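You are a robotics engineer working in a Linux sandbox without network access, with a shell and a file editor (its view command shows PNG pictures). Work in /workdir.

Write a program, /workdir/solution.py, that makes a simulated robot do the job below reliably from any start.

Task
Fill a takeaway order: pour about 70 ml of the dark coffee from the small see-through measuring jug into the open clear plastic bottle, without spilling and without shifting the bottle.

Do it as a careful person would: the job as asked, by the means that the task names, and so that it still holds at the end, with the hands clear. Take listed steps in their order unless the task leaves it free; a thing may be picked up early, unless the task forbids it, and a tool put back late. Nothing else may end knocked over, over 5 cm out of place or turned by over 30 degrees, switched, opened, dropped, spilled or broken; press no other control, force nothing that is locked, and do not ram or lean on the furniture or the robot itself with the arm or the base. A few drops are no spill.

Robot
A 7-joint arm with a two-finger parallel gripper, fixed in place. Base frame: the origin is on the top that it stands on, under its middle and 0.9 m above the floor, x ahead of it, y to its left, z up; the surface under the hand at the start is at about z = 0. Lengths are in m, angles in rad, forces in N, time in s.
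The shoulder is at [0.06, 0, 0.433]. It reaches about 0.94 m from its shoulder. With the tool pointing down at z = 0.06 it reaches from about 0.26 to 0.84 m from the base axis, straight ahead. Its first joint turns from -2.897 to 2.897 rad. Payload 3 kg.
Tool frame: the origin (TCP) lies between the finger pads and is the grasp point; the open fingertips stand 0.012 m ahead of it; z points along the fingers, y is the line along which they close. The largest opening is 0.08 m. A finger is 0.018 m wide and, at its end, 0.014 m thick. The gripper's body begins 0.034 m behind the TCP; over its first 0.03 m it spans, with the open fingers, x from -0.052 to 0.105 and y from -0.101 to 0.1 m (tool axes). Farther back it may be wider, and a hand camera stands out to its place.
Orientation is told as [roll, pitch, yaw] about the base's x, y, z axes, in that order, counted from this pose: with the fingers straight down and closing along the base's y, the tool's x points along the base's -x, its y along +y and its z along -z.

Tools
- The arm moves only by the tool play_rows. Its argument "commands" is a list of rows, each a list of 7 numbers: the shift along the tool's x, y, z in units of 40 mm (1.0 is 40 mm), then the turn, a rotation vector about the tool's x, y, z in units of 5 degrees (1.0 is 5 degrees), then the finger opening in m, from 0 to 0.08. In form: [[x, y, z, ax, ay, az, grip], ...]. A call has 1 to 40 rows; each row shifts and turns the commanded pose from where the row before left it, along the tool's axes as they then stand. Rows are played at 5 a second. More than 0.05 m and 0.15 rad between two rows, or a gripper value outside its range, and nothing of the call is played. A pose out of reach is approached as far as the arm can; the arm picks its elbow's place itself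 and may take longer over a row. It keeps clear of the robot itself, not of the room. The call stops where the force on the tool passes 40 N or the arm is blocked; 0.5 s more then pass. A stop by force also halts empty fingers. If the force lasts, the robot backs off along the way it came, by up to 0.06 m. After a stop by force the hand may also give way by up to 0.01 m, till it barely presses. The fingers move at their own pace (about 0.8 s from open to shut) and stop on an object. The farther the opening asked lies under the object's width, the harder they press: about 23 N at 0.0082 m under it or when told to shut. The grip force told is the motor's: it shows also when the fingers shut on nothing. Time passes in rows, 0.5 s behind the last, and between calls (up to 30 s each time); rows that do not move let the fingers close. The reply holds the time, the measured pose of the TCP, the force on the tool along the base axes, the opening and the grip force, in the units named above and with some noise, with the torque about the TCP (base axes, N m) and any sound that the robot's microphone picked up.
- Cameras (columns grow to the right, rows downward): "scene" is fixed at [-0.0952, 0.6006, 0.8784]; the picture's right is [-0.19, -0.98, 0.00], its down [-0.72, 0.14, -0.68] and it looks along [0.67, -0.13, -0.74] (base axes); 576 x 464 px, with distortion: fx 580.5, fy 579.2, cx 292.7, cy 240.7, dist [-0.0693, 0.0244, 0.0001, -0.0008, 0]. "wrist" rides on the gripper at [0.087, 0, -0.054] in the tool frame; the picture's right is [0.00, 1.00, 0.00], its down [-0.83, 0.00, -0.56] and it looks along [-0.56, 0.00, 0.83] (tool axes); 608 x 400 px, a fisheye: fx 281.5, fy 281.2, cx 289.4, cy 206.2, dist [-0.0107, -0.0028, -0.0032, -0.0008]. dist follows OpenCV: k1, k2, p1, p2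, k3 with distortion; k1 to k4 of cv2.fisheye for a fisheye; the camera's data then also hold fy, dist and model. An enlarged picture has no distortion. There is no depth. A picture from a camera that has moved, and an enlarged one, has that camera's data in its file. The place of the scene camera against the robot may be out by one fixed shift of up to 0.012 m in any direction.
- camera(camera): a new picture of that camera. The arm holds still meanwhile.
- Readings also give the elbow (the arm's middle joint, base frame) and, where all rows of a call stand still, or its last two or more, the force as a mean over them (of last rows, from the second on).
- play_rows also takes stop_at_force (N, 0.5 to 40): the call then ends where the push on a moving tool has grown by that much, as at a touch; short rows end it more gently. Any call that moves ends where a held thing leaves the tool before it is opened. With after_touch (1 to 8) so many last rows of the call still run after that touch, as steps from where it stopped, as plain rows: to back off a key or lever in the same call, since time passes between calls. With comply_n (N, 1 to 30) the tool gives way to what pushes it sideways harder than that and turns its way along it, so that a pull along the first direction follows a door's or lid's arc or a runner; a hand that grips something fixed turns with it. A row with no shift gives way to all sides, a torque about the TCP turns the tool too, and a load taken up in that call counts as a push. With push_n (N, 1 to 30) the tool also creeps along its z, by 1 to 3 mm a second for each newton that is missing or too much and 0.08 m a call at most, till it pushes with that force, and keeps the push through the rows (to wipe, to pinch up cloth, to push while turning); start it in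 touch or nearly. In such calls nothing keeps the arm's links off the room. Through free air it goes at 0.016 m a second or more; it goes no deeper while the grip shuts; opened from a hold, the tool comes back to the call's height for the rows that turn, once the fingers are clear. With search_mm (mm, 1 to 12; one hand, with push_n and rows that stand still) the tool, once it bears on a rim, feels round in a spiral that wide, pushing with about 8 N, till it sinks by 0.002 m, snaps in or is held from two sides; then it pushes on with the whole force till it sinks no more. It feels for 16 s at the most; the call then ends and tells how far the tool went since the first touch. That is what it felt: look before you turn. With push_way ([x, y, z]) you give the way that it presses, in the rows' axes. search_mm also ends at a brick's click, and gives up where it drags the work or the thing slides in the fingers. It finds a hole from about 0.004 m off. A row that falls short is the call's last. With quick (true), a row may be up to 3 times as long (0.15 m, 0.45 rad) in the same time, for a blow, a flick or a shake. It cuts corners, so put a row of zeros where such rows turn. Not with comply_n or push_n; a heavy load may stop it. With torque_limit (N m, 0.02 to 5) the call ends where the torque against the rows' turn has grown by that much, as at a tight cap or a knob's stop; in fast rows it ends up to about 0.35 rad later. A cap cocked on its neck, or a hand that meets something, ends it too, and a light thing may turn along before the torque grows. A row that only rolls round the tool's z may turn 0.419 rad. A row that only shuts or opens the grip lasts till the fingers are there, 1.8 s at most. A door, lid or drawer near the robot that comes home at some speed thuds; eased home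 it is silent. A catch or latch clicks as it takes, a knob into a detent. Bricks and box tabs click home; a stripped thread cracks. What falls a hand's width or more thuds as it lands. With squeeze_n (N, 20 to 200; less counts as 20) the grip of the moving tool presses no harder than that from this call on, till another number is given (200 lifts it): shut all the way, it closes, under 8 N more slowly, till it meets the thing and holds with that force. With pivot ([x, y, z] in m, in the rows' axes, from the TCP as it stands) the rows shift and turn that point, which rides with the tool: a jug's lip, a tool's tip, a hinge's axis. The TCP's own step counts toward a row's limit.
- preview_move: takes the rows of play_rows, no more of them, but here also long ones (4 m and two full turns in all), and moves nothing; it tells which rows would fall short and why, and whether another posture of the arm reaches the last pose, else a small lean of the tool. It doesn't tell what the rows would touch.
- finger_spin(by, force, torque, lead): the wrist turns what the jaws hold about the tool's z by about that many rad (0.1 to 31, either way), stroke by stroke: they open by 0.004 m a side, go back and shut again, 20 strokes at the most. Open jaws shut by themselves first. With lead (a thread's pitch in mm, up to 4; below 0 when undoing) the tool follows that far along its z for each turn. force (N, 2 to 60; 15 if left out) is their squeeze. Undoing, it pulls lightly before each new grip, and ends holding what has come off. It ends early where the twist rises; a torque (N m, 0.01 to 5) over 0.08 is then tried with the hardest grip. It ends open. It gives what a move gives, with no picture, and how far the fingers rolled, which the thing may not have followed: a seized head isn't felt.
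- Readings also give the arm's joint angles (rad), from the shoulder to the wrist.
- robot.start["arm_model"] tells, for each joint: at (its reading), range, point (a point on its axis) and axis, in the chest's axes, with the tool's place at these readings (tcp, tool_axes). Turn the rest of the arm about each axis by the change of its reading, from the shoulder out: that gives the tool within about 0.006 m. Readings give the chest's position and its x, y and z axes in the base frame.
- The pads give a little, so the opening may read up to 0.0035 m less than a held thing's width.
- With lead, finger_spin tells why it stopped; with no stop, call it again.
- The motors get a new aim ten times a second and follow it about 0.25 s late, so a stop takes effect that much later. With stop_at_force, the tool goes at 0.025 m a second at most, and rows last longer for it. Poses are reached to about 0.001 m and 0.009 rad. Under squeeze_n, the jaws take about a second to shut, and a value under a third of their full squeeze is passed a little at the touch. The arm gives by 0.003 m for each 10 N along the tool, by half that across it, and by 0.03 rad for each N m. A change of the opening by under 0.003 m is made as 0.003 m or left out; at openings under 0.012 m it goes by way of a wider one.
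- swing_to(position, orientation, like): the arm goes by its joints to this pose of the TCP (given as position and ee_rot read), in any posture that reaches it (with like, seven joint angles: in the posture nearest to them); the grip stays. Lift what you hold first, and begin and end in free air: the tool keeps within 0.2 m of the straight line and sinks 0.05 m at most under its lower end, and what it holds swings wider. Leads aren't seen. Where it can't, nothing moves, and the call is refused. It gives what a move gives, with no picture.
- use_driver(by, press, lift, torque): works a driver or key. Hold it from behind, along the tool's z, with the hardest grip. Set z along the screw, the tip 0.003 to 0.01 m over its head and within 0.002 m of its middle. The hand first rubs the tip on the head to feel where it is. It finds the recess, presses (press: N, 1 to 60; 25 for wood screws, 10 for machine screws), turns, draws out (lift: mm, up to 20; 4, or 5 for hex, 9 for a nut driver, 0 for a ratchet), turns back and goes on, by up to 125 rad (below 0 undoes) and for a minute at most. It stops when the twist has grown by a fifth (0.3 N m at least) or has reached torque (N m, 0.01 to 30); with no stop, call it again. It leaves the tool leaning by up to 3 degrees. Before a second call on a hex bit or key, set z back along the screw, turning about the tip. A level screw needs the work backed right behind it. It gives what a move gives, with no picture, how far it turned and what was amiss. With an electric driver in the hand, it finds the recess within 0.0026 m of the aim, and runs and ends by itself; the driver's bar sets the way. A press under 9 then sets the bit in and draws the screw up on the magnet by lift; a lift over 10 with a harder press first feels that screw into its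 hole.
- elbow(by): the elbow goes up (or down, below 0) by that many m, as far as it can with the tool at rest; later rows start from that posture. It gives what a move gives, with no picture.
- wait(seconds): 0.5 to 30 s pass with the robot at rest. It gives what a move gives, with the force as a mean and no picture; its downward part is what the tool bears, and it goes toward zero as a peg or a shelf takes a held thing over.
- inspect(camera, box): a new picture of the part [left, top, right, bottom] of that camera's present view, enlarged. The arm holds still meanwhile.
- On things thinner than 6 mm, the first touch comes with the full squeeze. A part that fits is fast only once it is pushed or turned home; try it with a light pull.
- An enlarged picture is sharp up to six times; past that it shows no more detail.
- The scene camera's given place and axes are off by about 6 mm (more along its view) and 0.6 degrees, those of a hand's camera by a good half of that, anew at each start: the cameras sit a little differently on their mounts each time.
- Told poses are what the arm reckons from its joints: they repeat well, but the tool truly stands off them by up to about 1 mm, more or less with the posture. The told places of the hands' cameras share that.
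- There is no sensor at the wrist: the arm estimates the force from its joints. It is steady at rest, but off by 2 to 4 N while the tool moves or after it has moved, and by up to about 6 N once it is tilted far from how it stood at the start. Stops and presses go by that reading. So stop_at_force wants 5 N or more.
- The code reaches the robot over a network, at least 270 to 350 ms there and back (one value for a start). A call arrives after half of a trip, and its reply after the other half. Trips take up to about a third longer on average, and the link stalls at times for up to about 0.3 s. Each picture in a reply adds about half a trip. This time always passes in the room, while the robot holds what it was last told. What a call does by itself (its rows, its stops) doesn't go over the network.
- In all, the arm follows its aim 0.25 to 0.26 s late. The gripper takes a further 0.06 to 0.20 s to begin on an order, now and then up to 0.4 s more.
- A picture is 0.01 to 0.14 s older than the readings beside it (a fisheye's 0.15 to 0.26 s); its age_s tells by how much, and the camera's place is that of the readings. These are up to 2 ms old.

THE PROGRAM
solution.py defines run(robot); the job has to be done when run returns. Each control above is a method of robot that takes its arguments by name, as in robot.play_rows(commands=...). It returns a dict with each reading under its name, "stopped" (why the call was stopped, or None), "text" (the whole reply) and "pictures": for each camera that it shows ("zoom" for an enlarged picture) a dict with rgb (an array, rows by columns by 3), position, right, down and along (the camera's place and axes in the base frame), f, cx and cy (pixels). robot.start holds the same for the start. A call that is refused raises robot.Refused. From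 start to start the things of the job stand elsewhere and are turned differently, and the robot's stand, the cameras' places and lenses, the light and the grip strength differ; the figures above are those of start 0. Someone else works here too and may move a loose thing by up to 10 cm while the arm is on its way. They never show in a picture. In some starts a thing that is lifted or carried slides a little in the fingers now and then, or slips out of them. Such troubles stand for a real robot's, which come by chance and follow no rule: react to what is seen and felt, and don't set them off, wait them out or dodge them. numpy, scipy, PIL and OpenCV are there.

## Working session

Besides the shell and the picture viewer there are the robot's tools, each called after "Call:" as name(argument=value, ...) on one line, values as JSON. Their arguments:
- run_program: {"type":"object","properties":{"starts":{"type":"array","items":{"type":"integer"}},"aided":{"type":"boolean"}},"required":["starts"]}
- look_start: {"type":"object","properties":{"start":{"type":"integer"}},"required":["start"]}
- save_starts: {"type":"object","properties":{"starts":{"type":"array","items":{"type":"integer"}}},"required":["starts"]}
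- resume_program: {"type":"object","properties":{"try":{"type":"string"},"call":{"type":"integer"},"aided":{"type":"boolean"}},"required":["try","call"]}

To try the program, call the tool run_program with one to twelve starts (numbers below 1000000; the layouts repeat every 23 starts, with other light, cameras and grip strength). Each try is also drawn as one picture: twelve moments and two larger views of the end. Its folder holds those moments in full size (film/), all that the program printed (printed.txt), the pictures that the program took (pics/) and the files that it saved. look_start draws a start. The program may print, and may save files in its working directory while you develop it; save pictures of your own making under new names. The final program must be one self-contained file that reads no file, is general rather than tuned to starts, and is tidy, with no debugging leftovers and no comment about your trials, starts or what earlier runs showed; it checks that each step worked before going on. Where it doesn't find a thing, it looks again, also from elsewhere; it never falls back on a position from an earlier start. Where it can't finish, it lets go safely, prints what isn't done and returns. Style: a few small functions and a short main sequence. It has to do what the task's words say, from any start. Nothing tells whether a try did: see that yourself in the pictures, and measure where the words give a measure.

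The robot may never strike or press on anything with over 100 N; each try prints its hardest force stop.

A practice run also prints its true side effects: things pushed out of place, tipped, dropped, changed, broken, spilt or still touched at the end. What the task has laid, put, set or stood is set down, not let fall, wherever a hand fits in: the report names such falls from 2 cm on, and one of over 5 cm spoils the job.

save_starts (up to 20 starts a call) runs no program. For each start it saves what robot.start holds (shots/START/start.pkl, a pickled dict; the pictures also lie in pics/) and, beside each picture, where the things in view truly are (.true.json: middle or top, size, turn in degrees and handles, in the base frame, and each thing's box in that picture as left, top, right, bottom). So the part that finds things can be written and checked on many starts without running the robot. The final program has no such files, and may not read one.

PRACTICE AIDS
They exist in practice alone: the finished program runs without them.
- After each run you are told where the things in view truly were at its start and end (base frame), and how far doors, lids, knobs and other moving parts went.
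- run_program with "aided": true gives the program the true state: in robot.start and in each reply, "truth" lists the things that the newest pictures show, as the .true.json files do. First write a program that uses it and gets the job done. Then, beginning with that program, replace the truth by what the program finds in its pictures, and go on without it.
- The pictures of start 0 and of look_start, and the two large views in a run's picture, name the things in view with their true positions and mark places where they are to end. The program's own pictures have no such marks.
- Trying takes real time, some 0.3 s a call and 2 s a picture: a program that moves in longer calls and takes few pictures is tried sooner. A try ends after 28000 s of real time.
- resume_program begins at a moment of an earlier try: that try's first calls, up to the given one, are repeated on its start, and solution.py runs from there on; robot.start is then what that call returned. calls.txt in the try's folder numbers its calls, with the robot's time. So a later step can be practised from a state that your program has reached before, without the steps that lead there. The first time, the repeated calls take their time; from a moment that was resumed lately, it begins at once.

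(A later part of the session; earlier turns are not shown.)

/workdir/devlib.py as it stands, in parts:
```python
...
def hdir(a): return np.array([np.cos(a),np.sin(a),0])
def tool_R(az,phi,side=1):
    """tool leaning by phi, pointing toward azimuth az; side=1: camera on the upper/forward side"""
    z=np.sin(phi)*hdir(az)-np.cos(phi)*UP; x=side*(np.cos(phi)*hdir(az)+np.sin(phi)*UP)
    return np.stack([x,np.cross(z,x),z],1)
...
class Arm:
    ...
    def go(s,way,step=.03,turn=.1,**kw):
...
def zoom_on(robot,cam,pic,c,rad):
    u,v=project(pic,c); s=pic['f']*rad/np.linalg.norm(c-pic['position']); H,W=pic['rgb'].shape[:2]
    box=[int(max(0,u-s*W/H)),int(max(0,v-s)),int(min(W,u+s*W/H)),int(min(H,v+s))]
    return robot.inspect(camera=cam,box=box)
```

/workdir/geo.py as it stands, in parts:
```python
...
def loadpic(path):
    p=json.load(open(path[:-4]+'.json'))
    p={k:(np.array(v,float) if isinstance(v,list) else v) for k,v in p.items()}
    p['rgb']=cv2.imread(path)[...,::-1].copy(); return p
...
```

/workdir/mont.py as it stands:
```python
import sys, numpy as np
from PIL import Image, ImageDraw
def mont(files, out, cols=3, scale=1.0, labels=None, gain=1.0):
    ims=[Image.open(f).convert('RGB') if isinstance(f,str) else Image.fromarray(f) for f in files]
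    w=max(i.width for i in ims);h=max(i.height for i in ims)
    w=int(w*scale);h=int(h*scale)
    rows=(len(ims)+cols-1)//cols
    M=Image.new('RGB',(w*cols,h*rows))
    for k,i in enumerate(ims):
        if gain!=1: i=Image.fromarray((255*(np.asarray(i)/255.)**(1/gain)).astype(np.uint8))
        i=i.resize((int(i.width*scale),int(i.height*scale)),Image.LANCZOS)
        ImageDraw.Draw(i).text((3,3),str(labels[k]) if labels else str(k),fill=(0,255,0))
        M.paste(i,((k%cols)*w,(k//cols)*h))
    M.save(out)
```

Call:
run_program(starts=[0,5,7,10], aided=true)

```text
start 0: the program ran to its end; ended at 23 s after 21 calls; force stops 0; side effects: none; picture: runs/006_start0/film.png
truly, at the start (base frame, m): measuring jug middle [0.397, 0.777, 0.061], turned 177.0 degrees; takeaway bottle middle [0.515, 0.65, 0.084], turned -141.0 degrees; waffle iron lid middle [0.361, 0.232, 0.227], turned to -0.0 degrees (shut 0.0, open 86.0); butter lump middle [0.547, 0.229, 0.31], turned -90.0 degrees; steel dish middle [0.552, 0.252, 0.3], turned -90.0 degrees; pastry brush middle [0.587, 0.293, 0.319], turned 12.0 degrees; waffle heat dial middle [0.182, 0.331, 0.064], turned to 0.0 degrees (shut 0.0, open 210.0); waffle iron middle [0.392, 0.232, 0.14], turned -90.0 degrees
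truly, at the end (base frame, m): measuring jug middle [0.397, 0.777, 0.061], turned 177.0 degrees; takeaway bottle middle [0.515, 0.65, 0.084], turned -141.0 degrees; butter lump middle [0.547, 0.229, 0.31], turned -90.0 degrees; steel dish middle [0.552, 0.252, 0.3], turned -90.0 degrees; pastry brush middle [0.587, 0.293, 0.319], turned 12.0 degrees; waffle iron lid middle [0.361, 0.232, 0.227], turned to -0.0 degrees (shut 0.0, open 86.0); waffle iron middle [0.392, 0.232, 0.14], turned -90.0 degrees; waffle iron plug middle [0.638, -0.12, 0.13], turned -90.0 degrees
truly, parts that move: waffle iron lid turns from 0 (shut) to 86 (open) degrees: -0 at the start, -0 to -0 on the way, -0 at the end; waffle heat dial turns from 0 (shut) to 210 (open) degrees: 0 at the start, 0 to 0 on the way, 0 at the end
[1.244, -0.408, -0.168, 2.438, -0.073, 1.108, 0.063]
[1.515, -0.421, 0.087, 2.929, -0.524, -0.312, -2.709] [-0.0243, 0.4416, 0.4303] [-0.011, 0.91, -1.391]
[1.175, -0.419, 0.087, 2.927, -0.496, -0.305, -2.738] [0.1321, 0.4454, 0.43] [0.007, 0.906, -1.723]
[0.887, -0.428, 0.061, 2.944, -0.372, -0.298, -2.836] [0.2795, 0.3914, 0.4296] [-0.002, 0.904, -2.086]
[0.565, -0.417, 0.044, 2.944, -0.333, -0.312, -2.869] [0.4012, 0.2942, 0.4298] [-0.014, 0.913, -2.442]
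[0.272, -0.431, 0.023, 2.951, -0.218, -0.295, -2.974] [0.4806, 0.1594, 0.4317] [0.007, 0.911, -2.768]
T {'measuring jug': ([0.397, 0.777, 0.061], 177.0), 'takeaway bottle': ([0.515, 0.65, 0.084], -141.0)}

start 5: the program ran to its end; ended at 23 s after 21 calls; force stops 0; side effects: none; picture: runs/006_start5/film.png
truly, at the start (base frame, m): measuring jug middle [0.472, 0.464, 0.061], turned 70.0 degrees; takeaway bottle middle [0.186, 0.7, 0.084], turned 22.0 degrees; butter lump middle [0.547, 0.179, 0.31], turned -90.0 degrees; steel dish middle [0.552, 0.202, 0.3], turned -90.0 degrees; pastry brush middle [0.587, 0.243, 0.319], turned 12.0 degrees; waffle iron lid middle [0.361, 0.182, 0.227], turned to -0.0 degrees (shut 0.0, open 86.0); waffle iron middle [0.392, 0.182, 0.14], turned -90.0 degrees; waffle iron plug middle [0.638, -0.17, 0.13], turned -90.0 degrees
truly, at the end (base frame, m): measuring jug middle [0.472, 0.464, 0.061], turned 70.0 degrees; takeaway bottle middle [0.186, 0.7, 0.084], turned 22.0 degrees; butter lump middle [0.547, 0.179, 0.31], turned -90.0 degrees; steel dish middle [0.552, 0.202, 0.3], turned -90.0 degrees; pastry brush middle [0.587, 0.243, 0.319], turned 12.0 degrees; waffle iron lid middle [0.361, 0.182, 0.227], turned to -0.0 degrees (shut 0.0, open 86.0); waffle iron middle [0.392, 0.182, 0.14], turned -90.0 degrees
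truly, parts that move: waffle iron lid turns from 0 (shut) to 86 (open) degrees: -0 at the start, -0 to -0 on the way, -0 at the end; waffle heat dial turns from 0 (shut) to 210 (open) degrees: 0 at the start, 0 to 0 on the way, 0 at the end
[0.73, -0.429, 0.36, 2.436, 0.159, 1.117, -0.127]
[1.407, -0.415, 0.185, 2.892, -0.782, -0.34, -2.482] [-0.0492, 0.4366, 0.43] [0.0, 0.907, -1.323]
[1.1, -0.419, 0.15, 2.902, -0.737, -0.335, -2.522] [0.107, 0.4464, 0.4299] [-0.012, 0.909, -1.683]
[0.806, -0.424, 0.134, 2.918, -0.613, -0.316, -2.632] [0.2561, 0.4045, 0.4307] [0.011, 0.908, -2.014]
[0.49, -0.422, 0.113, 2.927, -0.557, -0.319, -2.67] [0.3829, 0.3124, 0.4298] [-0.012, 0.909, -2.388]
[0.22, -0.426, 0.068, 2.936, -0.443, -0.3, -2.787] [0.4704, 0.1833, 0.4304] [0.009, 0.906, -2.711]
T {'measuring jug': ([0.472, 0.464, 0.061], 70.0), 'takeaway bottle': ([0.186, 0.7, 0.084], 22.0)}

start 7: the program ran to its end; ended at 22 s after 21 calls; force stops 0; side effects: none; picture: runs/006_start7/film.png
truly, at the start (base frame, m): measuring jug middle [0.612, 0.212, 0.061], turned 176.0 degrees; takeaway bottle middle [0.728, 0.443, 0.084], turned 143.0 degrees; waffle iron lid middle [0.455, -0.056, 0.227], turned to -0.0 degrees (shut 0.0, open 86.0); butter lump middle [0.584, -0.189, 0.31], turned -135.0 degrees; steel dish middle [0.604, -0.177, 0.3], turned -135.0 degrees; pastry brush middle [0.658, -0.172, 0.319], turned -33.0 degrees; waffle iron middle [0.476, -0.077, 0.14], turned -135.0 degrees; waffle heat dial middle [0.398, 0.141, 0.064], turned to 0.0 degrees (shut 0.0, open 210.0)
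truly, at the end (base frame, m): measuring jug middle [0.612, 0.212, 0.061], turned 176.0 degrees; takeaway bottle middle [0.728, 0.443, 0.084], turned 143.0 degrees; butter lump middle [0.584, -0.189, 0.31], turned -135.0 degrees; steel dish middle [0.604, -0.177, 0.3], turned -135.0 degrees; pastry brush middle [0.658, -0.172, 0.319], turned -33.0 degrees; waffle iron lid middle [0.455, -0.056, 0.227], turned to -0.0 degrees (shut 0.0, open 86.0); waffle iron middle [0.476, -0.077, 0.14], turned -135.0 degrees; waffle heat dial middle [0.398, 0.141, 0.064], turned to 0.0 degrees (shut 0.0, open 210.0)
truly, parts that move: waffle iron lid turns from 0 (shut) to 86 (open) degrees: -0 at the start, -0 to -0 on the way, -0 at the end; waffle heat dial turns from 0 (shut) to 210 (open) degrees: 0 at the start, 0 to 0 on the way, 0 at the end
[0.237, -0.414, 0.222, 2.44, 0.096, 1.11, -0.082]
it found no way there; nothing moved
[0.49, -0.613, 0.887, 2.704, 1.911, 0.209, 1.655] [0.2346, 0.4153, 0.4305] [0.004, 0.909, -1.972]
[0.257, -0.536, 0.775, 2.686, 1.936, 0.14, 1.566] [0.366, 0.3314, 0.4293] [-0.002, 0.904, -2.309]
[-0.009, -0.496, 0.696, 2.67, 2.0, 0.086, 1.478] [0.4603, 0.2054, 0.4298] [-0.005, 0.911, -2.669]
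[-0.271, -0.461, 0.616, 2.648, 2.066, 0.031, 1.377] [0.5054, 0.0568, 0.4308] [0.007, 0.911, -3.009]
[-0.517, -0.428, 0.515, 2.63, 2.107, -0.012, 1.311] [0.4975, -0.0985, 0.4303] [-0.005, 0.904, 2.913]
T {'measuring jug': ([0.612, 0.212, 0.061], 176.0), 'takeaway bottle': ([0.728, 0.443, 0.084], 143.0)}

start 10: the program ran to its end; ended at 17 s after 21 calls; force stops 0; side effects: none; picture: runs/006_start10/film.png
truly, at the start (base frame, m): measuring jug middle [0.399, 0.466, 0.061], turned -177.0 degrees; takeaway bottle middle [0.143, 0.691, 0.084], turned 136.0 degrees
truly, at the end (base frame, m): measuring jug middle [0.399, 0.466, 0.061], turned -177.0 degrees; takeaway bottle middle [0.143, 0.691, 0.084], turned 136.0 degrees
 (row 1: the arm would meet the robot's body; short by 0.009 m and 0.122 rad)
joints allow a turn about the tool's z of: [1.92, 0.0]
chest position: [0.0, -0.0, 0.4331]
chest axes: [[1.0, 0.0, 0.0], [0.0, 1.0, 0.0], [0.0, 0.0, 1.0]]
[0.07, -1.651, 0.916, 2.265, 1.248, 2.143, 0.077] [-0.0761, 0.4021, 0.4745] [0.058, 0.031, 0.824]
short 0.3043391224321307 2.778569756676189 time_s: 12.2
position: [-0.0761, 0.4021, 0.4745]
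ee_rot: [0.058, 0.031, 0.824]
force: [0.8, 0.0, 1.7]
torque: [0.06, 0.01, 0.12]
grip_width: 0.08
finger_force: 0.0
joint angles: [0.07, -1.651, 0.916, 2.265, 1.248, 2.143, 0.077]
elbow: [-0.2632, 0.0429, 0.4579]
out of reach, approached as far as the arm can: row 1 (row 1: the arm would meet the robot's body; short by 0.014 m and 0.122 rad)
joints allow a turn about the tool's z of: [1.92, 0.0]
chest position: [0.0, -0.0, 0.4331]
chest axes: [[1.0, 0.0, 0.0], [0.0, 1.0, 0.0], [0.0, 0.0, 1.0]]
[0.07, -1.651, 0.916, 2.265, 1.248, 2.143, 0.077] [-0.0761, 0.4021, 0.4745] [0.058, 0.031, 0.824]
short 0.4409955662008539 3.094096565921963 time_s: 13.9
position: [-0.0761, 0.4021, 0.4745]
ee_rot: [0.058, 0.031, 0.824]
force: [0.9, 0.1, 1.7]
torque: [0.05, 0.02, 0.12]
grip_width: 0.08
finger_force: 0.0
joint angles: [0.07, -1.651, 0.916, 2.265, 1.248, 2.143, 0.077]
elbow: [-0.2632, 0.0429, 0.4579]
out of reach, approached as far as the arm can: row 1 (row 1: the arm would meet the robot's body; short by 0.018 m and 0.122 rad)
joints allow a turn about the tool's z of: [1.92, 0.0]
chest position: [0.0, -0.0, 0.4331]
chest axes: [[1.0, 0.0, 0.0], [0.0, 1.0, 0.0], [0.0, 0.0, 1.0]]
[0.07, -1.651, 0.916, 2.265, 1.248, 2.143, 0.077] [-0.0761, 0.4021, 0.4745] [0.058, 0.031, 0.824]
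short 0.5650434538390003 2.8732961205178333 time_s: 16.6
position: [-0.0761, 0.4021, 0.4745]
ee_rot: [0.058, 0.031, 0.824]
force: [0.8, 0.2, 1.9]
torque: [0.05, 0.01, 0.12]
grip_width: 0.08
finger_force: 0.1
joint angles: [0.07, -1.651, 0.916, 2.265, 1.248, 2.143, 0.077]
elbow: [-0.2632, 0.0429, 0.4579]
out of reach, approached as far as the arm can: row 1 (row 1: the arm would meet the robot's body; short by 0.025 m and 0.122 rad)
joints allow a turn about the tool's z of: [1.92, 0.0]
chest position: [0.0, -0.0, 0.4331]
chest axes: [[1.0, 0.0, 0.0], [0.0, 1.0, 0.0], [0.0, 0.0, 1.0]]
[0.07, -1.651, 0.916, 2.265, 1.248, 2.143, 0.077] [-0.0761, 0.4021, 0.4745] [0.058, 0.031, 0.824]
T {'measuring jug': ([0.399, 0.466, 0.061], -177.0), 'takeaway bottle': ([0.143, 0.691, 0.084], 136.0)}
```

```bash
cd /workdir; ls runs
```

```text
003_start1
003_start14
004_start13
005_start13
006_start0
006_start10
006_start5
006_start7
```

```bash
cd /workdir; head -30 runs/006_start10/printed.txt | cut -c1-200; python3 -c "
from mont import *
import glob
f=sorted(glob.glob('runs/006_start10/film/*.png'))
g=sorted(glob.glob('runs/006_start5/pics/*wrist.png'))
mont([f[0],f[4],f[-1],g[1],g[2],g[4]],'viz/a.png',3,0.9,gain=1.5)"
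```

```text
short 0.29029863937584294 0.2485708688533448 time_s: 4.5
position: [-0.0753, 0.3999, 0.4777]
ee_rot: [-0.002, 0.0, 0.948]
force: [0.7, 0.2, 1.4]
torque: [0.11, 0.28, -0.1]
grip_width: 0.08
finger_force: 0.1
joint angles: [0.225, -1.454, 0.988, 2.26, 1.082, 1.925, 0.033]
elbow: [-0.2561, -0.0021, 0.515]
out of reach, approached as far as the arm can: row 8 (row 8: the arm would meet the robot's body; short by 0.005 m and 0.07 rad)
joints allow a turn about the tool's z of: [2.094, 0.0]
chest position: [0.0, -0.0, 0.4331]
chest axes: [[1.0, 0.0, 0.0], [0.0, 1.0, 0.0], [0.0, 0.0, 1.0]]
[0.225, -1.454, 0.988, 2.26, 1.082, 1.925, 0.033]
it found no way there; nothing moved
short 0.05120872615458735 2.154441608868171 time_s: 8.1
position: [-0.0761, 0.4021, 0.4744]
ee_rot: [0.058, 0.031, 0.822]
force: [1.1, 0.0, 1.7]
torque: [0.07, 0.02, 0.12]
grip_width: 0.08
finger_force: 0.0
joint angles: [0.07, -1.653, 0.916, 2.265, 1.25, 2.145, 0.079]
elbow: [-0.263, 0.0431, 0.4569]
out of reach, approached as far as the arm can: row 2 (row 2: the arm would meet the robot's body; short by 0.003 m and 0.122 rad)
joints allow a turn about the tool's z of: [1.92, 0.0]
chest position: [0.0, -0.0, 0.4331]
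chest axes: [[1.0, 0.0, 0.0], [0.0, 1.0, 0.0], [0.0, 0.0, 1.0]]
[0.07, -1.653, 0.916, 2.265, 1.25, 2.145, 0.079] [-0.0761, 0.4021, 0.4744] [0.058, 0.031, 0.822]
short 0.1612294373662225 2.465166175026779 time_s: 9.7
```

View /workdir/viz/a.png

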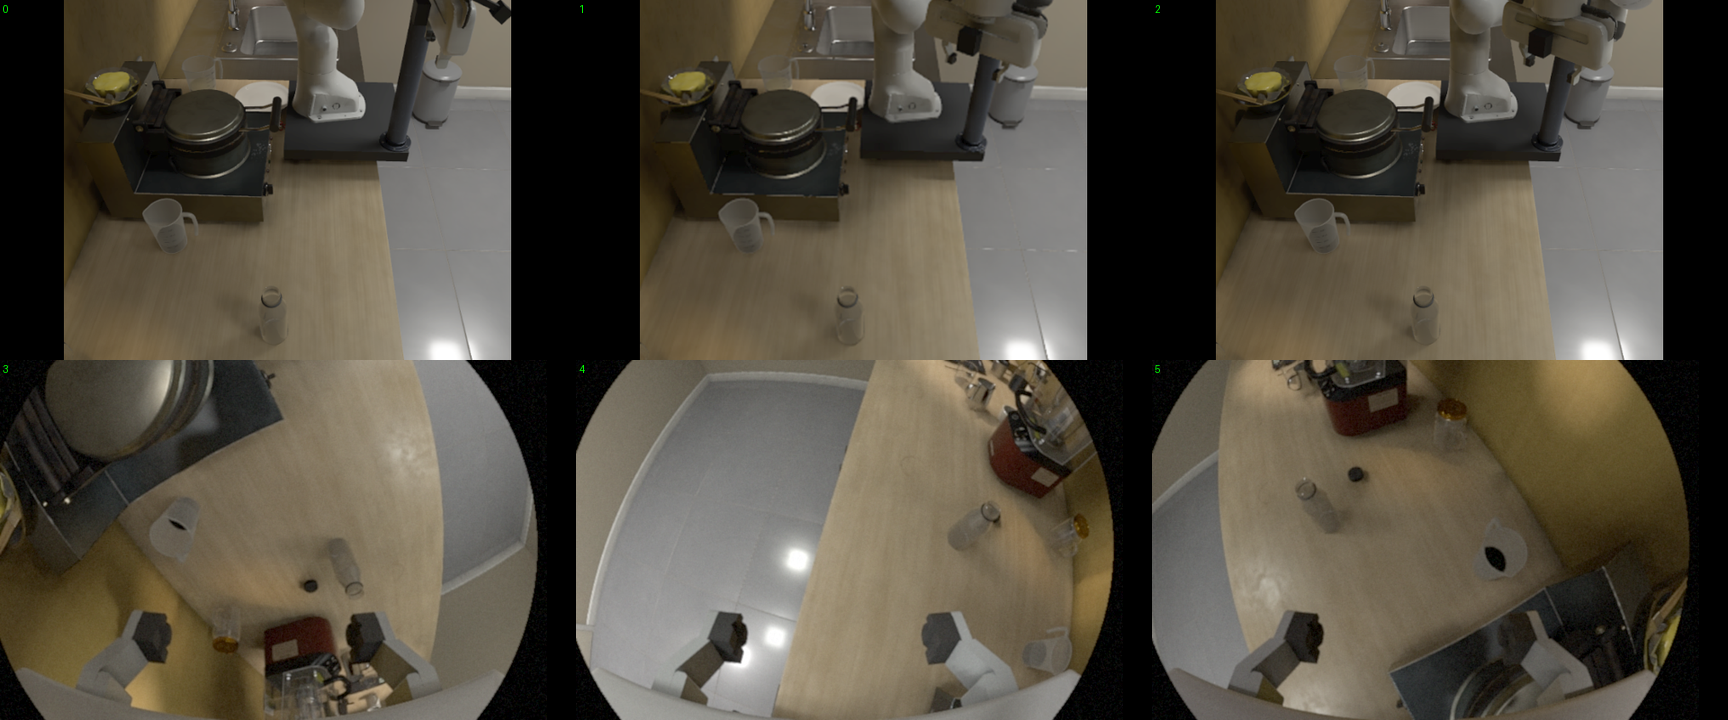

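```bash
cd /workdir; python3 -c "
import pickle,numpy as np
for s in range(40):
    st=pickle.load(open(f'shots/{s}/start.pkl','rb')); print(s,st['joint angles'],np.round(st['position'],2),np.round(st['elbow'],2))
from geo import *
import json
# mast foot from a scene picture
p=loadpic('shots/10/pics/000_scene.png')
def ray(u,v): return p['along']+p['right']*(u-p['cx'])/p['f']+p['down']*(v-p['cy'])/p['f']
for (u,v,z) in [((397-64)/.9+0,140/.9,.05)]:
    d=ray(u,v); print(p['position']+d*(z-p['position'][2])/d[2], p['rgb'].shape)
"
```

```text
0 [1.037, -0.611, 0.023, 2.653, 0.014, 1.098, 1.051] [0.23 0.31 0.43] [ 0.   -0.1   0.74]
1 [0.428, -0.583, 0.023, 2.562, 0.014, 1.162, 0.442] [0.39 0.16 0.46] [-0.04 -0.04  0.74]
2 [1.251, -0.3, 0.03, 2.428, 0.01, 1.014, 1.274] [0.19 0.42 0.42] [ 0.05 -0.01  0.76]
3 [1.141, -0.316, 0.387, 2.386, 0.134, 1.054, 1.443] [0.07 0.45 0.43] [ 0.02 -0.01  0.76]
4 [1.222, -0.496, 0.028, 2.588, 0.012, 1.049, 1.237] [0.18 0.36 0.42] [ 0.03 -0.07  0.75]
5 [0.276, -0.19, 0.051, 2.344, 0.012, 0.99, 0.319] [0.51 0.15 0.41] [0.08 0.01 0.76]
6 [1.052, -0.265, 0.599, 2.253, 0.164, 1.115, 1.562] [0.   0.48 0.45] [0.01 0.01 0.76]
7 [-0.045, -0.538, -0.026, 2.562, -0.014, 1.117, -0.061] [ 0.44 -0.03  0.45] [-0.03  0.    0.75]
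8 [0.789, -0.316, 0.028, 2.431, 0.01, 1.025, 0.812] [0.36 0.32 0.42] [ 0.05 -0.01  0.76]
9 [0.895, -0.524, 0.031, 2.438, 0.016, 1.229, 0.918] [0.29 0.31 0.49] [ 0.   -0.07  0.75]
10 [0.773, -0.829, 0.962, 2.229, 0.653, 1.491, 1.482] [-0.14  0.39  0.51] [-0.13 -0.09  0.68]
11 [1.354, -0.347, 0.037, 2.286, 0.014, 1.203, 1.386] [0.14 0.44 0.49] [ 0.05 -0.03  0.76]
12 [1.449, -0.155, -0.499, 2.244, -0.086, 1.037, 1.0] [0.36 0.4  0.42] [0.1  0.02 0.76]
13 [0.672, -0.403, 0.023, 2.506, 0.01, 1.04, 0.689] [0.38 0.26 0.43] [ 0.02 -0.03  0.76]
14 [1.023, -0.096, 0.051, 2.234, 0.005, 1.004, 1.072] [0.3  0.45 0.41] [0.08 0.05 0.76]
15 [0.946, -0.316, 0.681, 2.409, 0.234, 0.997, 1.468] [0.02 0.45 0.4 ] [-0.   -0.    0.75]
16 [0.658, -0.328, -0.037, 2.449, -0.014, 1.019, 0.63] [0.41 0.25 0.42] [ 0.04 -0.02  0.76]
17 [0.962, -0.452, 0.688, 2.351, 0.311, 1.166, 1.48] [-0.01  0.44  0.46] [-0.03 -0.04  0.74]
18 [1.14, -0.332, 0.031, 2.318, 0.01, 1.157, 1.166] [0.23 0.41 0.47] [ 0.05 -0.02  0.76]
19 [1.276, -0.29, 0.054, 2.201, 0.016, 1.23, 1.323] [0.17 0.45 0.5 ] [ 0.05 -0.01  0.76]
20 [0.995, -0.173, 0.911, 2.255, 0.161, 1.0, 1.81] [-0.12  0.47  0.41] [0.   0.03 0.75]
21 [1.216, -0.328, 0.038, 2.407, 0.014, 1.063, 1.246] [0.2  0.42 0.44] [ 0.05 -0.02  0.76]
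22 [0.473, -0.391, 0.038, 2.347, 0.012, 1.18, 0.503] [0.44 0.21 0.48] [ 0.02 -0.02  0.76]
23 [0.452, -0.616, 0.031, 2.545, 0.019, 1.213, 0.471] [0.38 0.17 0.47] [-0.05 -0.05  0.74]
24 [0.527, -0.29, 0.038, 2.187, 0.012, 1.246, 0.56] [0.45 0.25 0.51] [ 0.05 -0.    0.76]
25 [1.021, -0.609, 0.014, 2.702, 0.007, 1.047, 1.028] [0.24 0.3  0.41] [ 0.   -0.1   0.74]
26 [1.145, -0.473, 0.044, 2.382, 0.021, 1.232, 1.178] [0.21 0.38 0.5 ] [ 0.03 -0.06  0.75]
27 [1.189, -0.091, 0.047, 2.19, 0.005, 1.042, 1.232] [0.23 0.49 0.43] [0.08 0.05 0.75]
28 [0.607, -0.286, 0.033, 2.388, 0.01, 1.04, 0.635] [0.42 0.27 0.43] [ 0.05 -0.    0.76]
29 [0.894, -0.314, 0.031, 2.307, 0.01, 1.148, 0.92] [0.33 0.36 0.47] [ 0.05 -0.01  0.76]
30 [0.051, -0.365, 0.049, 2.464, 0.019, 1.042, 0.086] [0.48 0.04 0.43] [0.02 0.   0.76]
31 [1.049, -0.548, 0.03, 2.478, 0.016, 1.211, 1.068] [0.24 0.34 0.48] [ 0.01 -0.08  0.75]
32 [1.326, -0.208, 0.096, 2.347, 0.023, 1.002, 1.408] [0.13 0.47 0.41] [0.06 0.02 0.76]
33 [0.677, -0.485, 0.021, 2.595, 0.012, 1.033, 0.689] [0.36 0.25 0.42] [ 0.   -0.04  0.75]
34 [1.166, -0.368, -0.272, 2.29, -0.103, 1.21, 0.948] [0.35 0.34 0.49] [ 0.06 -0.04  0.76]
35 [-0.253, -0.754, 0.93, 2.346, 0.593, 1.353, 0.37] [0.33 0.33 0.47] [-0.1   0.11  0.7 ]
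36 [1.257, -0.147, 0.065, 2.053, 0.009, 1.234, 1.318] [0.18 0.5  0.5 ] [0.07 0.03 0.76]
37 [0.567, -0.138, 0.047, 2.152, 0.007, 1.127, 0.613] [0.47 0.29 0.46] [0.09 0.02 0.76]
38 [1.141, -0.41, 0.037, 2.41, 0.017, 1.14, 1.168] [0.22 0.39 0.46] [ 0.04 -0.04  0.76]
39 [1.124, -0.175, 0.052, 2.241, 0.01, 1.075, 1.171] [0.25 0.45 0.44] [0.07 0.03 0.76]
[-0.05170102 -0.00274553  0.05      ] (464, 576, 3)
```

```bash
cd /workdir; cat > exp.py <<'E'
def run(robot):
    arm=Arm(robot); st=robot.start
    known={t['name']:t for t in st['truth']}
    def watch(r):
        for t in r.get('truth',[]):
            k=known.get(t['name'])
            if k and np.linalg.norm(np.subtract(k['centre'],t['centre']))>.003: print('MOVED',r.get('time_s'),k,t,r.get('position'))
            known[t['name']]=t
    S=np.array([.06,0,0])
    azof=lambda p:np.arctan2(p[1],p[0]-.06)
    C=lambda n:np.array(known[n]['centre'])
    def zooms(cam,pic):
        watch(zoom_on(robot,cam,pic,C('measuring jug')+[0,0,.02],.1))
        watch(zoom_on(robot,cam,pic,C('takeaway bottle')+[0,0,.05],.07))
    mid=(azof(C('measuring jug'))+azof(C('takeaway bottle')))/2
    def look(z):
        r=robot.camera(camera='wrist'); watch(r)
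        if z: zooms('wrist',r['pictures']['wrist'])
    a0=azof(st['position'])
    inner=lambda a,t=0:(S+.47*hdir(a)+[0,0,.5],tool_R(a+t,0,-1))
    arm.r=robot.elbow(by=.2)
    watch(arm.go([inner(a0)],.04,.13)); q=arm.r['joint angles']
    for d in (36,18,0,-18,-36)[::1 if a0>mid else -1]:
        a=mid+np.radians(d)
        watch(arm.go([inner(x) for x in np.linspace(a0,a,4)[1:]],.045,.13)); a0=a; look(abs(d)==18)
    print(q,arm.r['joint angles'])
    print('T',{k:(v['centre'][:2],v.get('yaw')) for k,v in known.items() if 'jug' in k or 'takeaway' in k or k=='waffle iron'})
E
cat devlib.py exp.py > solution.py
```

```text
(no output)
```

Call:
run_program(starts=[0,1,2,3,4,5,6,7,8,9,10,11], aided=true)

```text
start 0: the program ran to its end; ended at 20 s after 16 calls; force stops 0; side effects: none; picture: runs/007_start0/film.png
truly, at the start (base frame, m): measuring jug middle [0.397, 0.777, 0.061], turned 177.0 degrees; takeaway bottle middle [0.515, 0.65, 0.084], turned -141.0 degrees; waffle iron lid middle [0.361, 0.232, 0.227], turned to -0.0 degrees (shut 0.0, open 86.0); butter lump middle [0.547, 0.229, 0.31], turned -90.0 degrees; steel dish middle [0.552, 0.252, 0.3], turned -90.0 degrees; pastry brush middle [0.587, 0.293, 0.319], turned 12.0 degrees; waffle heat dial middle [0.182, 0.331, 0.064], turned to 0.0 degrees (shut 0.0, open 210.0); waffle iron middle [0.392, 0.232, 0.14], turned -90.0 degrees
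truly, at the end (base frame, m): measuring jug middle [0.397, 0.777, 0.061], turned 177.0 degrees; takeaway bottle middle [0.515, 0.65, 0.084], turned -141.0 degrees; butter lump middle [0.547, 0.229, 0.31], turned -90.0 degrees; steel dish middle [0.552, 0.252, 0.3], turned -90.0 degrees; pastry brush middle [0.587, 0.293, 0.319], turned 12.0 degrees; waffle iron lid middle [0.361, 0.232, 0.227], turned to -0.0 degrees (shut 0.0, open 86.0); waffle iron middle [0.392, 0.232, 0.14], turned -90.0 degrees
truly, parts that move: waffle iron lid turns from 0 (shut) to 86 (open) degrees: -0 at the start, -0 to -0 on the way, -0 at the end; waffle heat dial turns from 0 (shut) to 210 (open) degrees: 0 at the start, 0 to 0 on the way, 0 at the end
[1.196, -0.279, -0.12, 2.194, -0.033, 1.227, 0.021] [0.911, -0.311, -0.429, 2.192, -0.134, 1.234, 0.113]
T {'measuring jug': ([0.397, 0.777], 177.0), 'takeaway bottle': ([0.515, 0.65], -141.0), 'waffle iron': ([0.392, 0.232], -90.0)}

start 1: the program ran to its end; ended at 18 s after 16 calls; force stops 0; side effects: none; picture: runs/007_start1/film.png
truly, at the start (base frame, m): measuring jug middle [0.366, 0.607, 0.061], turned 106.0 degrees; takeaway bottle middle [0.288, 0.738, 0.084], turned -118.0 degrees; butter lump middle [0.547, 0.229, 0.31], turned -90.0 degrees; waffle iron lid middle [0.361, 0.232, 0.227], turned to -0.0 degrees (shut 0.0, open 86.0); steel dish middle [0.552, 0.252, 0.3], turned -90.0 degrees; pastry brush middle [0.587, 0.293, 0.319], turned 12.0 degrees; waffle iron middle [0.392, 0.232, 0.14], turned -90.0 degrees
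truly, at the end (base frame, m): measuring jug middle [0.366, 0.607, 0.061], turned 106.0 degrees; takeaway bottle middle [0.288, 0.738, 0.084], turned -118.0 degrees
truly, parts that move: waffle iron lid turns from 0 (shut) to 86 (open) degrees: -0 at the start, -0 to -0 on the way, -0 at the end
[0.497, -0.272, -0.04, 2.187, -0.012, 1.234, 0.009] [1.162, -0.337, 0.586, 2.189, 0.188, 1.241, -0.157]
T {'measuring jug': ([0.366, 0.607], 106.0), 'takeaway bottle': ([0.288, 0.738], -118.0), 'waffle iron': ([0.392, 0.232], -90.0)}

start 2: the program ran to its end; ended at 21 s after 16 calls; force stops 0; side effects: none; picture: runs/007_start2/film.png
truly, at the start (base frame, m): measuring jug middle [0.295, 0.52, 0.061], turned 3.0 degrees; takeaway bottle middle [0.226, 0.766, 0.084], turned -88.0 degrees; waffle iron lid middle [0.361, 0.182, 0.227], turned to -0.0 degrees (shut 0.0, open 86.0); waffle heat dial middle [0.182, 0.281, 0.064], turned to 0.0 degrees (shut 0.0, open 210.0); pastry brush middle [0.587, 0.243, 0.319], turned 12.0 degrees; steel dish middle [0.552, 0.202, 0.3], turned -90.0 degrees
truly, at the end (base frame, m): measuring jug middle [0.295, 0.52, 0.061], turned 3.0 degrees; takeaway bottle middle [0.226, 0.766, 0.084], turned -88.0 degrees; pastry brush middle [0.587, 0.243, 0.319], turned 12.0 degrees; butter lump middle [0.547, 0.179, 0.31], turned -90.0 degrees; steel dish middle [0.552, 0.202, 0.3], turned -90.0 degrees; waffle iron lid middle [0.361, 0.182, 0.227], turned to -0.0 degrees (shut 0.0, open 86.0); waffle iron middle [0.392, 0.182, 0.14], turned -90.0 degrees
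truly, parts that move: waffle iron lid turns from 0 (shut) to 86 (open) degrees: -0 at the start, -0 to -0 on the way, -0 at the end; waffle heat dial turns from 0 (shut) to 210 (open) degrees: 0 at the start, 0 to 0 on the way, 0 at the end
[1.365, -0.279, -0.077, 2.194, -0.019, 1.225, 0.012] [1.052, -0.3, -0.386, 2.189, -0.119, 1.234, 0.096]
T {'measuring jug': ([0.295, 0.52], 3.0), 'takeaway bottle': ([0.226, 0.766], -88.0), 'waffle iron': ([0.392, 0.182], -90.0)}

start 3: the program ran to its end; ended at 20 s after 16 calls; force stops 0; side effects: none; picture: runs/007_start3/film.png
truly, at the start (base frame, m): measuring jug middle [0.469, 0.433, 0.061], turned -128.0 degrees; takeaway bottle middle [0.216, 0.604, 0.084], turned 180.0 degrees; waffle heat dial middle [0.182, 0.231, 0.064], turned to 0.0 degrees (shut 0.0, open 210.0)
truly, at the end (base frame, m): measuring jug middle [0.469, 0.433, 0.061], turned -128.0 degrees; takeaway bottle middle [0.216, 0.604, 0.084], turned 180.0 degrees; pastry brush middle [0.587, 0.193, 0.319], turned 12.0 degrees; butter lump middle [0.547, 0.129, 0.31], turned -90.0 degrees; steel dish middle [0.552, 0.152, 0.3], turned -90.0 degrees; waffle iron lid middle [0.361, 0.132, 0.227], turned to -0.0 degrees (shut 0.0, open 86.0); waffle iron middle [0.392, 0.132, 0.14], turned -90.0 degrees
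truly, parts that move: waffle heat dial turns from 0 (shut) to 210 (open) degrees: 0 at the start, 0 to 0 on the way, 0 at the end; waffle iron lid turns from 0 (shut) to 86 (open) degrees: -0 at the start, -0 to -0 on the way, -0 at the end
[1.299, -0.286, 0.229, 2.196, 0.072, 1.225, -0.061] [0.756, -0.288, -0.286, 2.19, -0.086, 1.23, 0.07]
T {'measuring jug': ([0.469, 0.433], -128.0), 'takeaway bottle': ([0.216, 0.604], 180.0), 'waffle iron': ([0.392, 0.132], -90.0)}

start 4: the program ran to its end; ended at 20 s after 16 calls; force stops 0; side effects: none; picture: runs/007_start4/film.png
truly, at the start (base frame, m): measuring jug middle [0.189, 0.581, 0.061], turned 133.0 degrees; takeaway bottle middle [0.443, 0.538, 0.084], turned 73.0 degrees; waffle iron lid middle [0.361, 0.182, 0.227], turned to -0.0 degrees (shut 0.0, open 86.0); waffle heat dial middle [0.182, 0.281, 0.064], turned to 0.0 degrees (shut 0.0, open 210.0); steel dish middle [0.552, 0.202, 0.3], turned -90.0 degrees; pastry brush middle [0.587, 0.243, 0.319], turned 12.0 degrees; butter lump middle [0.547, 0.179, 0.31], turned -90.0 degrees; waffle iron middle [0.392, 0.182, 0.14], turned -90.0 degrees
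truly, at the end (base frame, m): measuring jug middle [0.189, 0.581, 0.061], turned 133.0 degrees; takeaway bottle middle [0.443, 0.538, 0.084], turned 73.0 degrees; butter lump middle [0.547, 0.179, 0.31], turned -90.0 degrees; pastry brush middle [0.587, 0.243, 0.319], turned 12.0 degrees; steel dish middle [0.552, 0.202, 0.3], turned -90.0 degrees; waffle iron lid middle [0.361, 0.182, 0.227], turned to -0.0 degrees (shut 0.0, open 86.0); waffle iron middle [0.392, 0.182, 0.14], turned -90.0 degrees
truly, parts that move: waffle iron lid turns from 0 (shut) to 86 (open) degrees: -0 at the start, -0 to -0 on the way, -0 at the end; waffle heat dial turns from 0 (shut) to 210 (open) degrees: 0 at the start, 0 to 0 on the way, 0 at the end
[1.375, -0.281, -0.113, 2.194, -0.035, 1.229, 0.03] [1.03, -0.309, -0.454, 2.189, -0.145, 1.237, 0.119]
T {'measuring jug': ([0.189, 0.581], 133.0), 'takeaway bottle': ([0.443, 0.538], 73.0), 'waffle iron': ([0.392, 0.182], -90.0)}

start 5: the program ran to its end; ended at 17 s after 16 calls; force stops 0; side effects: none; picture: runs/007_start5/film.png
truly, at the start (base frame, m): measuring jug middle [0.472, 0.464, 0.061], turned 70.0 degrees; takeaway bottle middle [0.186, 0.7, 0.084], turned 22.0 degrees; butter lump middle [0.547, 0.179, 0.31], turned -90.0 degrees; steel dish middle [0.552, 0.202, 0.3], turned -90.0 degrees; pastry brush middle [0.587, 0.243, 0.319], turned 12.0 degrees; waffle iron lid middle [0.361, 0.182, 0.227], turned to -0.0 degrees (shut 0.0, open 86.0); waffle iron middle [0.392, 0.182, 0.14], turned -90.0 degrees; waffle iron plug middle [0.638, -0.17, 0.13], turned -90.0 degrees
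truly, at the end (base frame, m): measuring jug middle [0.472, 0.464, 0.061], turned 70.0 degrees; takeaway bottle middle [0.186, 0.7, 0.084], turned 22.0 degrees
truly, parts that move: waffle iron lid turns from 0 (shut) to 86 (open) degrees: -0 at the start, -0 to -0 on the way, -0 at the end
[0.304, -0.279, 0.021, 2.194, 0.009, 1.227, -0.009] [0.99, -0.367, 0.675, 2.19, 0.236, 1.246, -0.192]
T {'measuring jug': ([0.472, 0.464], 70.0), 'takeaway bottle': ([0.186, 0.7], 22.0), 'waffle iron': ([0.392, 0.182], -90.0)}

start 6: the program ran to its end; ended at 19 s after 16 calls; force stops 0; side effects: none; picture: runs/007_start6/film.png
truly, at the start (base frame, m): measuring jug middle [0.343, 0.626, 0.061], turned -173.0 degrees; takeaway bottle middle [0.446, 0.771, 0.084], turned -170.0 degrees
truly, at the end (base frame, m): measuring jug middle [0.343, 0.626, 0.061], turned -173.0 degrees; takeaway bottle middle [0.446, 0.771, 0.084], turned -170.0 degrees; pastry brush middle [0.587, 0.193, 0.319], turned 12.0 degrees; butter lump middle [0.547, 0.129, 0.31], turned -90.0 degrees; steel dish middle [0.552, 0.152, 0.3], turned -90.0 degrees; waffle iron lid middle [0.361, 0.132, 0.227], turned to -0.0 degrees (shut 0.0, open 86.0); waffle iron middle [0.392, 0.132, 0.14], turned -90.0 degrees
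truly, parts that move: waffle iron lid turns from 0 (shut) to 86 (open) degrees: -0 at the start, -0 to -0 on the way, -0 at the end
[1.244, -0.304, 0.403, 2.192, 0.122, 1.23, -0.103] [0.644, -0.283, -0.133, 2.196, -0.038, 1.225, 0.031]
T {'measuring jug': ([0.343, 0.626], -173.0), 'takeaway bottle': ([0.446, 0.771], -170.0), 'waffle iron': ([0.392, 0.132], -90.0)}

start 7: the program ran to its end; ended at 18 s after 16 calls; force stops 0; side effects: none; picture: runs/007_start7/film.png
truly, at the start (base frame, m): measuring jug middle [0.612, 0.212, 0.061], turned 176.0 degrees; takeaway bottle middle [0.728, 0.443, 0.084], turned 143.0 degrees; waffle iron lid middle [0.455, -0.056, 0.227], turned to -0.0 degrees (shut 0.0, open 86.0); butter lump middle [0.584, -0.189, 0.31], turned -135.0 degrees; steel dish middle [0.604, -0.177, 0.3], turned -135.0 degrees; pastry brush middle [0.658, -0.172, 0.319], turned -33.0 degrees; waffle iron middle [0.476, -0.077, 0.14], turned -135.0 degrees; waffle heat dial middle [0.398, 0.141, 0.064], turned to 0.0 degrees (shut 0.0, open 210.0)
truly, at the end (base frame, m): measuring jug middle [0.612, 0.212, 0.061], turned 176.0 degrees; takeaway bottle middle [0.728, 0.443, 0.084], turned 143.0 degrees
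truly, parts that move: waffle iron lid turns from 0 (shut) to 86 (open) degrees: -0 at the start, -0 to -0 on the way, -0 at the end; waffle heat dial turns from 0 (shut) to 210 (open) degrees: 0 at the start, 0 to 0 on the way, 0 at the end
[-0.054, -0.276, -0.017, 2.19, -0.005, 1.229, 0.005] [0.527, -0.325, 0.517, 2.19, 0.168, 1.243, -0.141]
T {'measuring jug': ([0.612, 0.212], 176.0), 'takeaway bottle': ([0.728, 0.443], 143.0), 'waffle iron': ([0.476, -0.077], -135.0)}

start 8: the program ran to its end; ended at 17 s after 16 calls; force stops 0; side effects: none; picture: runs/007_start8/film.png
truly, at the start (base frame, m): measuring jug middle [0.339, 0.524, 0.061], turned -166.0 degrees; takeaway bottle middle [0.146, 0.63, 0.084], turned -32.0 degrees; waffle iron lid middle [0.361, 0.182, 0.227], turned to -0.0 degrees (shut 0.0, open 86.0); pastry brush middle [0.587, 0.243, 0.319], turned 12.0 degrees; steel dish middle [0.552, 0.202, 0.3], turned -90.0 degrees; butter lump middle [0.547, 0.179, 0.31], turned -90.0 degrees; waffle iron middle [0.392, 0.182, 0.14], turned -90.0 degrees; waffle heat dial middle [0.182, 0.281, 0.064], turned to 0.0 degrees (shut 0.0, open 210.0)
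truly, at the end (base frame, m): measuring jug middle [0.339, 0.524, 0.061], turned -166.0 degrees; takeaway bottle middle [0.146, 0.63, 0.084], turned -32.0 degrees
truly, parts that move: waffle iron lid turns from 0 (shut) to 86 (open) degrees: -0 at the start, -0 to -0 on the way, -0 at the end; waffle heat dial turns from 0 (shut) to 210 (open) degrees: 0 at the start, 0 to 0 on the way, 0 at the end
[0.874, -0.279, -0.052, 2.194, -0.014, 1.223, 0.007] [1.408, -0.305, 0.429, 2.189, 0.134, 1.243, -0.115]
T {'measuring jug': ([0.339, 0.524], -166.0), 'takeaway bottle': ([0.146, 0.63], -32.0), 'waffle iron': ([0.392, 0.182], -90.0)}

start 9: the program ran to its end; ended at 18 s after 16 calls; force stops 0; side effects: none; picture: runs/007_start9/film.png
truly, at the start (base frame, m): measuring jug middle [0.222, 0.597, 0.061], turned -18.0 degrees; takeaway bottle middle [0.417, 0.635, 0.084], turned -136.0 degrees; waffle iron lid middle [0.361, 0.132, 0.227], turned to -0.0 degrees (shut 0.0, open 86.0); pastry brush middle [0.587, 0.193, 0.319], turned 12.0 degrees; butter lump middle [0.547, 0.129, 0.31], turned -90.0 degrees; steel dish middle [0.552, 0.152, 0.3], turned -90.0 degrees; waffle iron middle [0.392, 0.132, 0.14], turned -90.0 degrees; waffle heat dial middle [0.182, 0.231, 0.064], turned to 0.0 degrees (shut 0.0, open 210.0)
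truly, at the end (base frame, m): measuring jug middle [0.222, 0.597, 0.061], turned -18.0 degrees; takeaway bottle middle [0.417, 0.635, 0.084], turned -136.0 degrees
truly, parts that move: waffle iron lid turns from 0 (shut) to 86 (open) degrees: -0 at the start, -0 to -0 on the way, -0 at the end; waffle heat dial turns from 0 (shut) to 210 (open) degrees: 0 at the start, 0 to 0 on the way, 0 at the end
[1.021, -0.276, -0.08, 2.192, -0.024, 1.229, 0.019] [1.468, -0.291, 0.309, 2.19, 0.093, 1.232, -0.079]
T {'measuring jug': ([0.222, 0.597], -18.0), 'takeaway bottle': ([0.417, 0.635], -136.0), 'waffle iron': ([0.392, 0.132], -90.0)}

start 10: the program ran to its end; ended at 17 s after 16 calls; force stops 0; side effects: none; picture: runs/007_start10/film.png
truly, at the start (base frame, m): measuring jug middle [0.399, 0.466, 0.061], turned -177.0 degrees; takeaway bottle middle [0.143, 0.691, 0.084], turned 136.0 degrees
truly, at the end (base frame, m): measuring jug middle [0.399, 0.466, 0.061], turned -177.0 degrees; takeaway bottle middle [0.143, 0.691, 0.084], turned 136.0 degrees
, 0.4666, 0.5]
ee_rot: [-0.002, 0.002, 1.683]
force: [-0.2, -1.7, 0.4]
torque: [0.2, 0.02, -0.06]
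grip_width: 0.08
finger_force: 0.1
joint angles: [-0.201, -1.525, 0.956, 2.068, 1.201, 2.077, -0.922]
elbow: [-0.234, 0.1289, 0.4949]
out of reach, approached as far as the arm can: row 3 (row 3: the arm would meet the robot's body; short by 0.005 m and 0.017 rad)
joints allow a turn about the tool's z of: [0.0, 0.0]
chest position: [0.0, -0.0, 0.4331]
chest axes: [[1.0, -0.0001, 0.0], [0.0001, 1.0, 0.0], [0.0, 0.0, 1.0]]
short 0.22420033187875507 0.4864471959644216 time_s: 11.7
position: [0.0095, 0.4665, 0.4997]
ee_rot: [-0.002, 0.002, 1.683]
force: [-0.3, -1.7, 0.3]
torque: [0.21, 0.02, -0.05]
grip_width: 0.08
finger_force: 0.0
joint angles: [-0.201, -1.527, 0.956, 2.07, 1.201, 2.077, -0.922]
elbow: [-0.2338, 0.128, 0.4939]
out of reach, approached as far as the arm can: row 1 (row 1: the arm would meet the robot's body; short by 0.042 m and 0.087 rad)
joints allow a turn about the tool's z of: [0.0, 0.0]
chest position: [0.0, -0.0, 0.4331]
chest axes: [[1.0, 0.0, 0.0], [0.0, 1.0, 0.0], [0.0, 0.0, 1.0]]
short 0.36411926564642544 0.8006031276469203 time_s: 13.3
position: [0.0095, 0.4665, 0.4997]
ee_rot: [-0.002, 0.002, 1.683]
force: [-0.2, -1.7, 0.5]
torque: [0.22, 0.04, -0.06]
grip_width: 0.08
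finger_force: 0.2
joint angles: [-0.201, -1.527, 0.956, 2.07, 1.201, 2.077, -0.922]
elbow: [-0.2338, 0.128, 0.4939]
out of reach, approached as far as the arm can: row 1 (row 1: the arm would meet the robot's body; short by 0.039 m and 0.087 rad)
joints allow a turn about the tool's z of: [0.0, 0.0]
chest position: [0.0, -0.0, 0.4331]
chest axes: [[1.0, 0.0, 0.0], [0.0, 1.0, 0.0], [0.0, 0.0, 1.0]]
short 0.494261345765945 1.1147608752214653 time_s: 16.0
position: [0.0104, 0.4665, 0.4993]
ee_rot: [-0.002, 0.002, 1.683]
force: [-0.1, -1.4, 0.1]
torque: [0.23, 0.06, -0.07]
grip_width: 0.08
finger_force: 0.0
joint angles: [-0.201, -1.525, 0.956, 2.07, 1.201, 2.075, -0.923]
elbow: [-0.234, 0.1289, 0.4949]
out of reach, approached as far as the arm can: row 1 (row 1: the arm would meet the robot's body; short by 0.04 m and 0.087 rad)
joints allow a turn about the tool's z of: [0.0, 0.0]
chest position: [0.0, -0.0, 0.4331]
chest axes: [[1.0, 0.0, 0.0], [0.0, 1.0, 0.0], [0.0, 0.0, 1.0]]
[0.492, -1.014, 1.096, 2.117, 0.857, 1.628, -0.689] [-0.201, -1.525, 0.956, 2.07, 1.201, 2.075, -0.923]
T {'measuring jug': ([0.399, 0.466], -177.0), 'takeaway bottle': ([0.143, 0.691], 136.0)}

start 11: the program ran to its end; ended at 19 s after 16 calls; force stops 0; side effects: none; picture: runs/007_start11/film.png
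truly, at the start (base frame, m): measuring jug middle [0.479, 0.47, 0.061], turned 18.0 degrees; takeaway bottle middle [0.183, 0.649, 0.084], turned 133.0 degrees
truly, at the end (base frame, m): measuring jug middle [0.479, 0.47, 0.061], turned 18.0 degrees; takeaway bottle middle [0.183, 0.649, 0.084], turned 133.0 degrees; pastry brush middle [0.587, 0.193, 0.319], turned 12.0 degrees; butter lump middle [0.547, 0.129, 0.31], turned -90.0 degrees; steel dish middle [0.552, 0.152, 0.3], turned -90.0 degrees; waffle iron lid middle [0.361, 0.132, 0.227], turned to -0.0 degrees (shut 0.0, open 86.0); waffle iron middle [0.392, 0.132, 0.14], turned -90.0 degrees
truly, parts that move: waffle iron lid turns from 0 (shut) to 86 (open) degrees: -0 at the start, -0 to -0 on the way, -0 at the end
[1.524, -0.276, -0.117, 2.19, -0.031, 1.229, 0.026] [1.051, -0.323, -0.508, 2.192, -0.159, 1.237, 0.134]
T {'measuring jug': ([0.479, 0.47], 18.0), 'takeaway bottle': ([0.183, 0.649], 133.0), 'waffle iron': ([0.392, 0.132], -90.0)}
```

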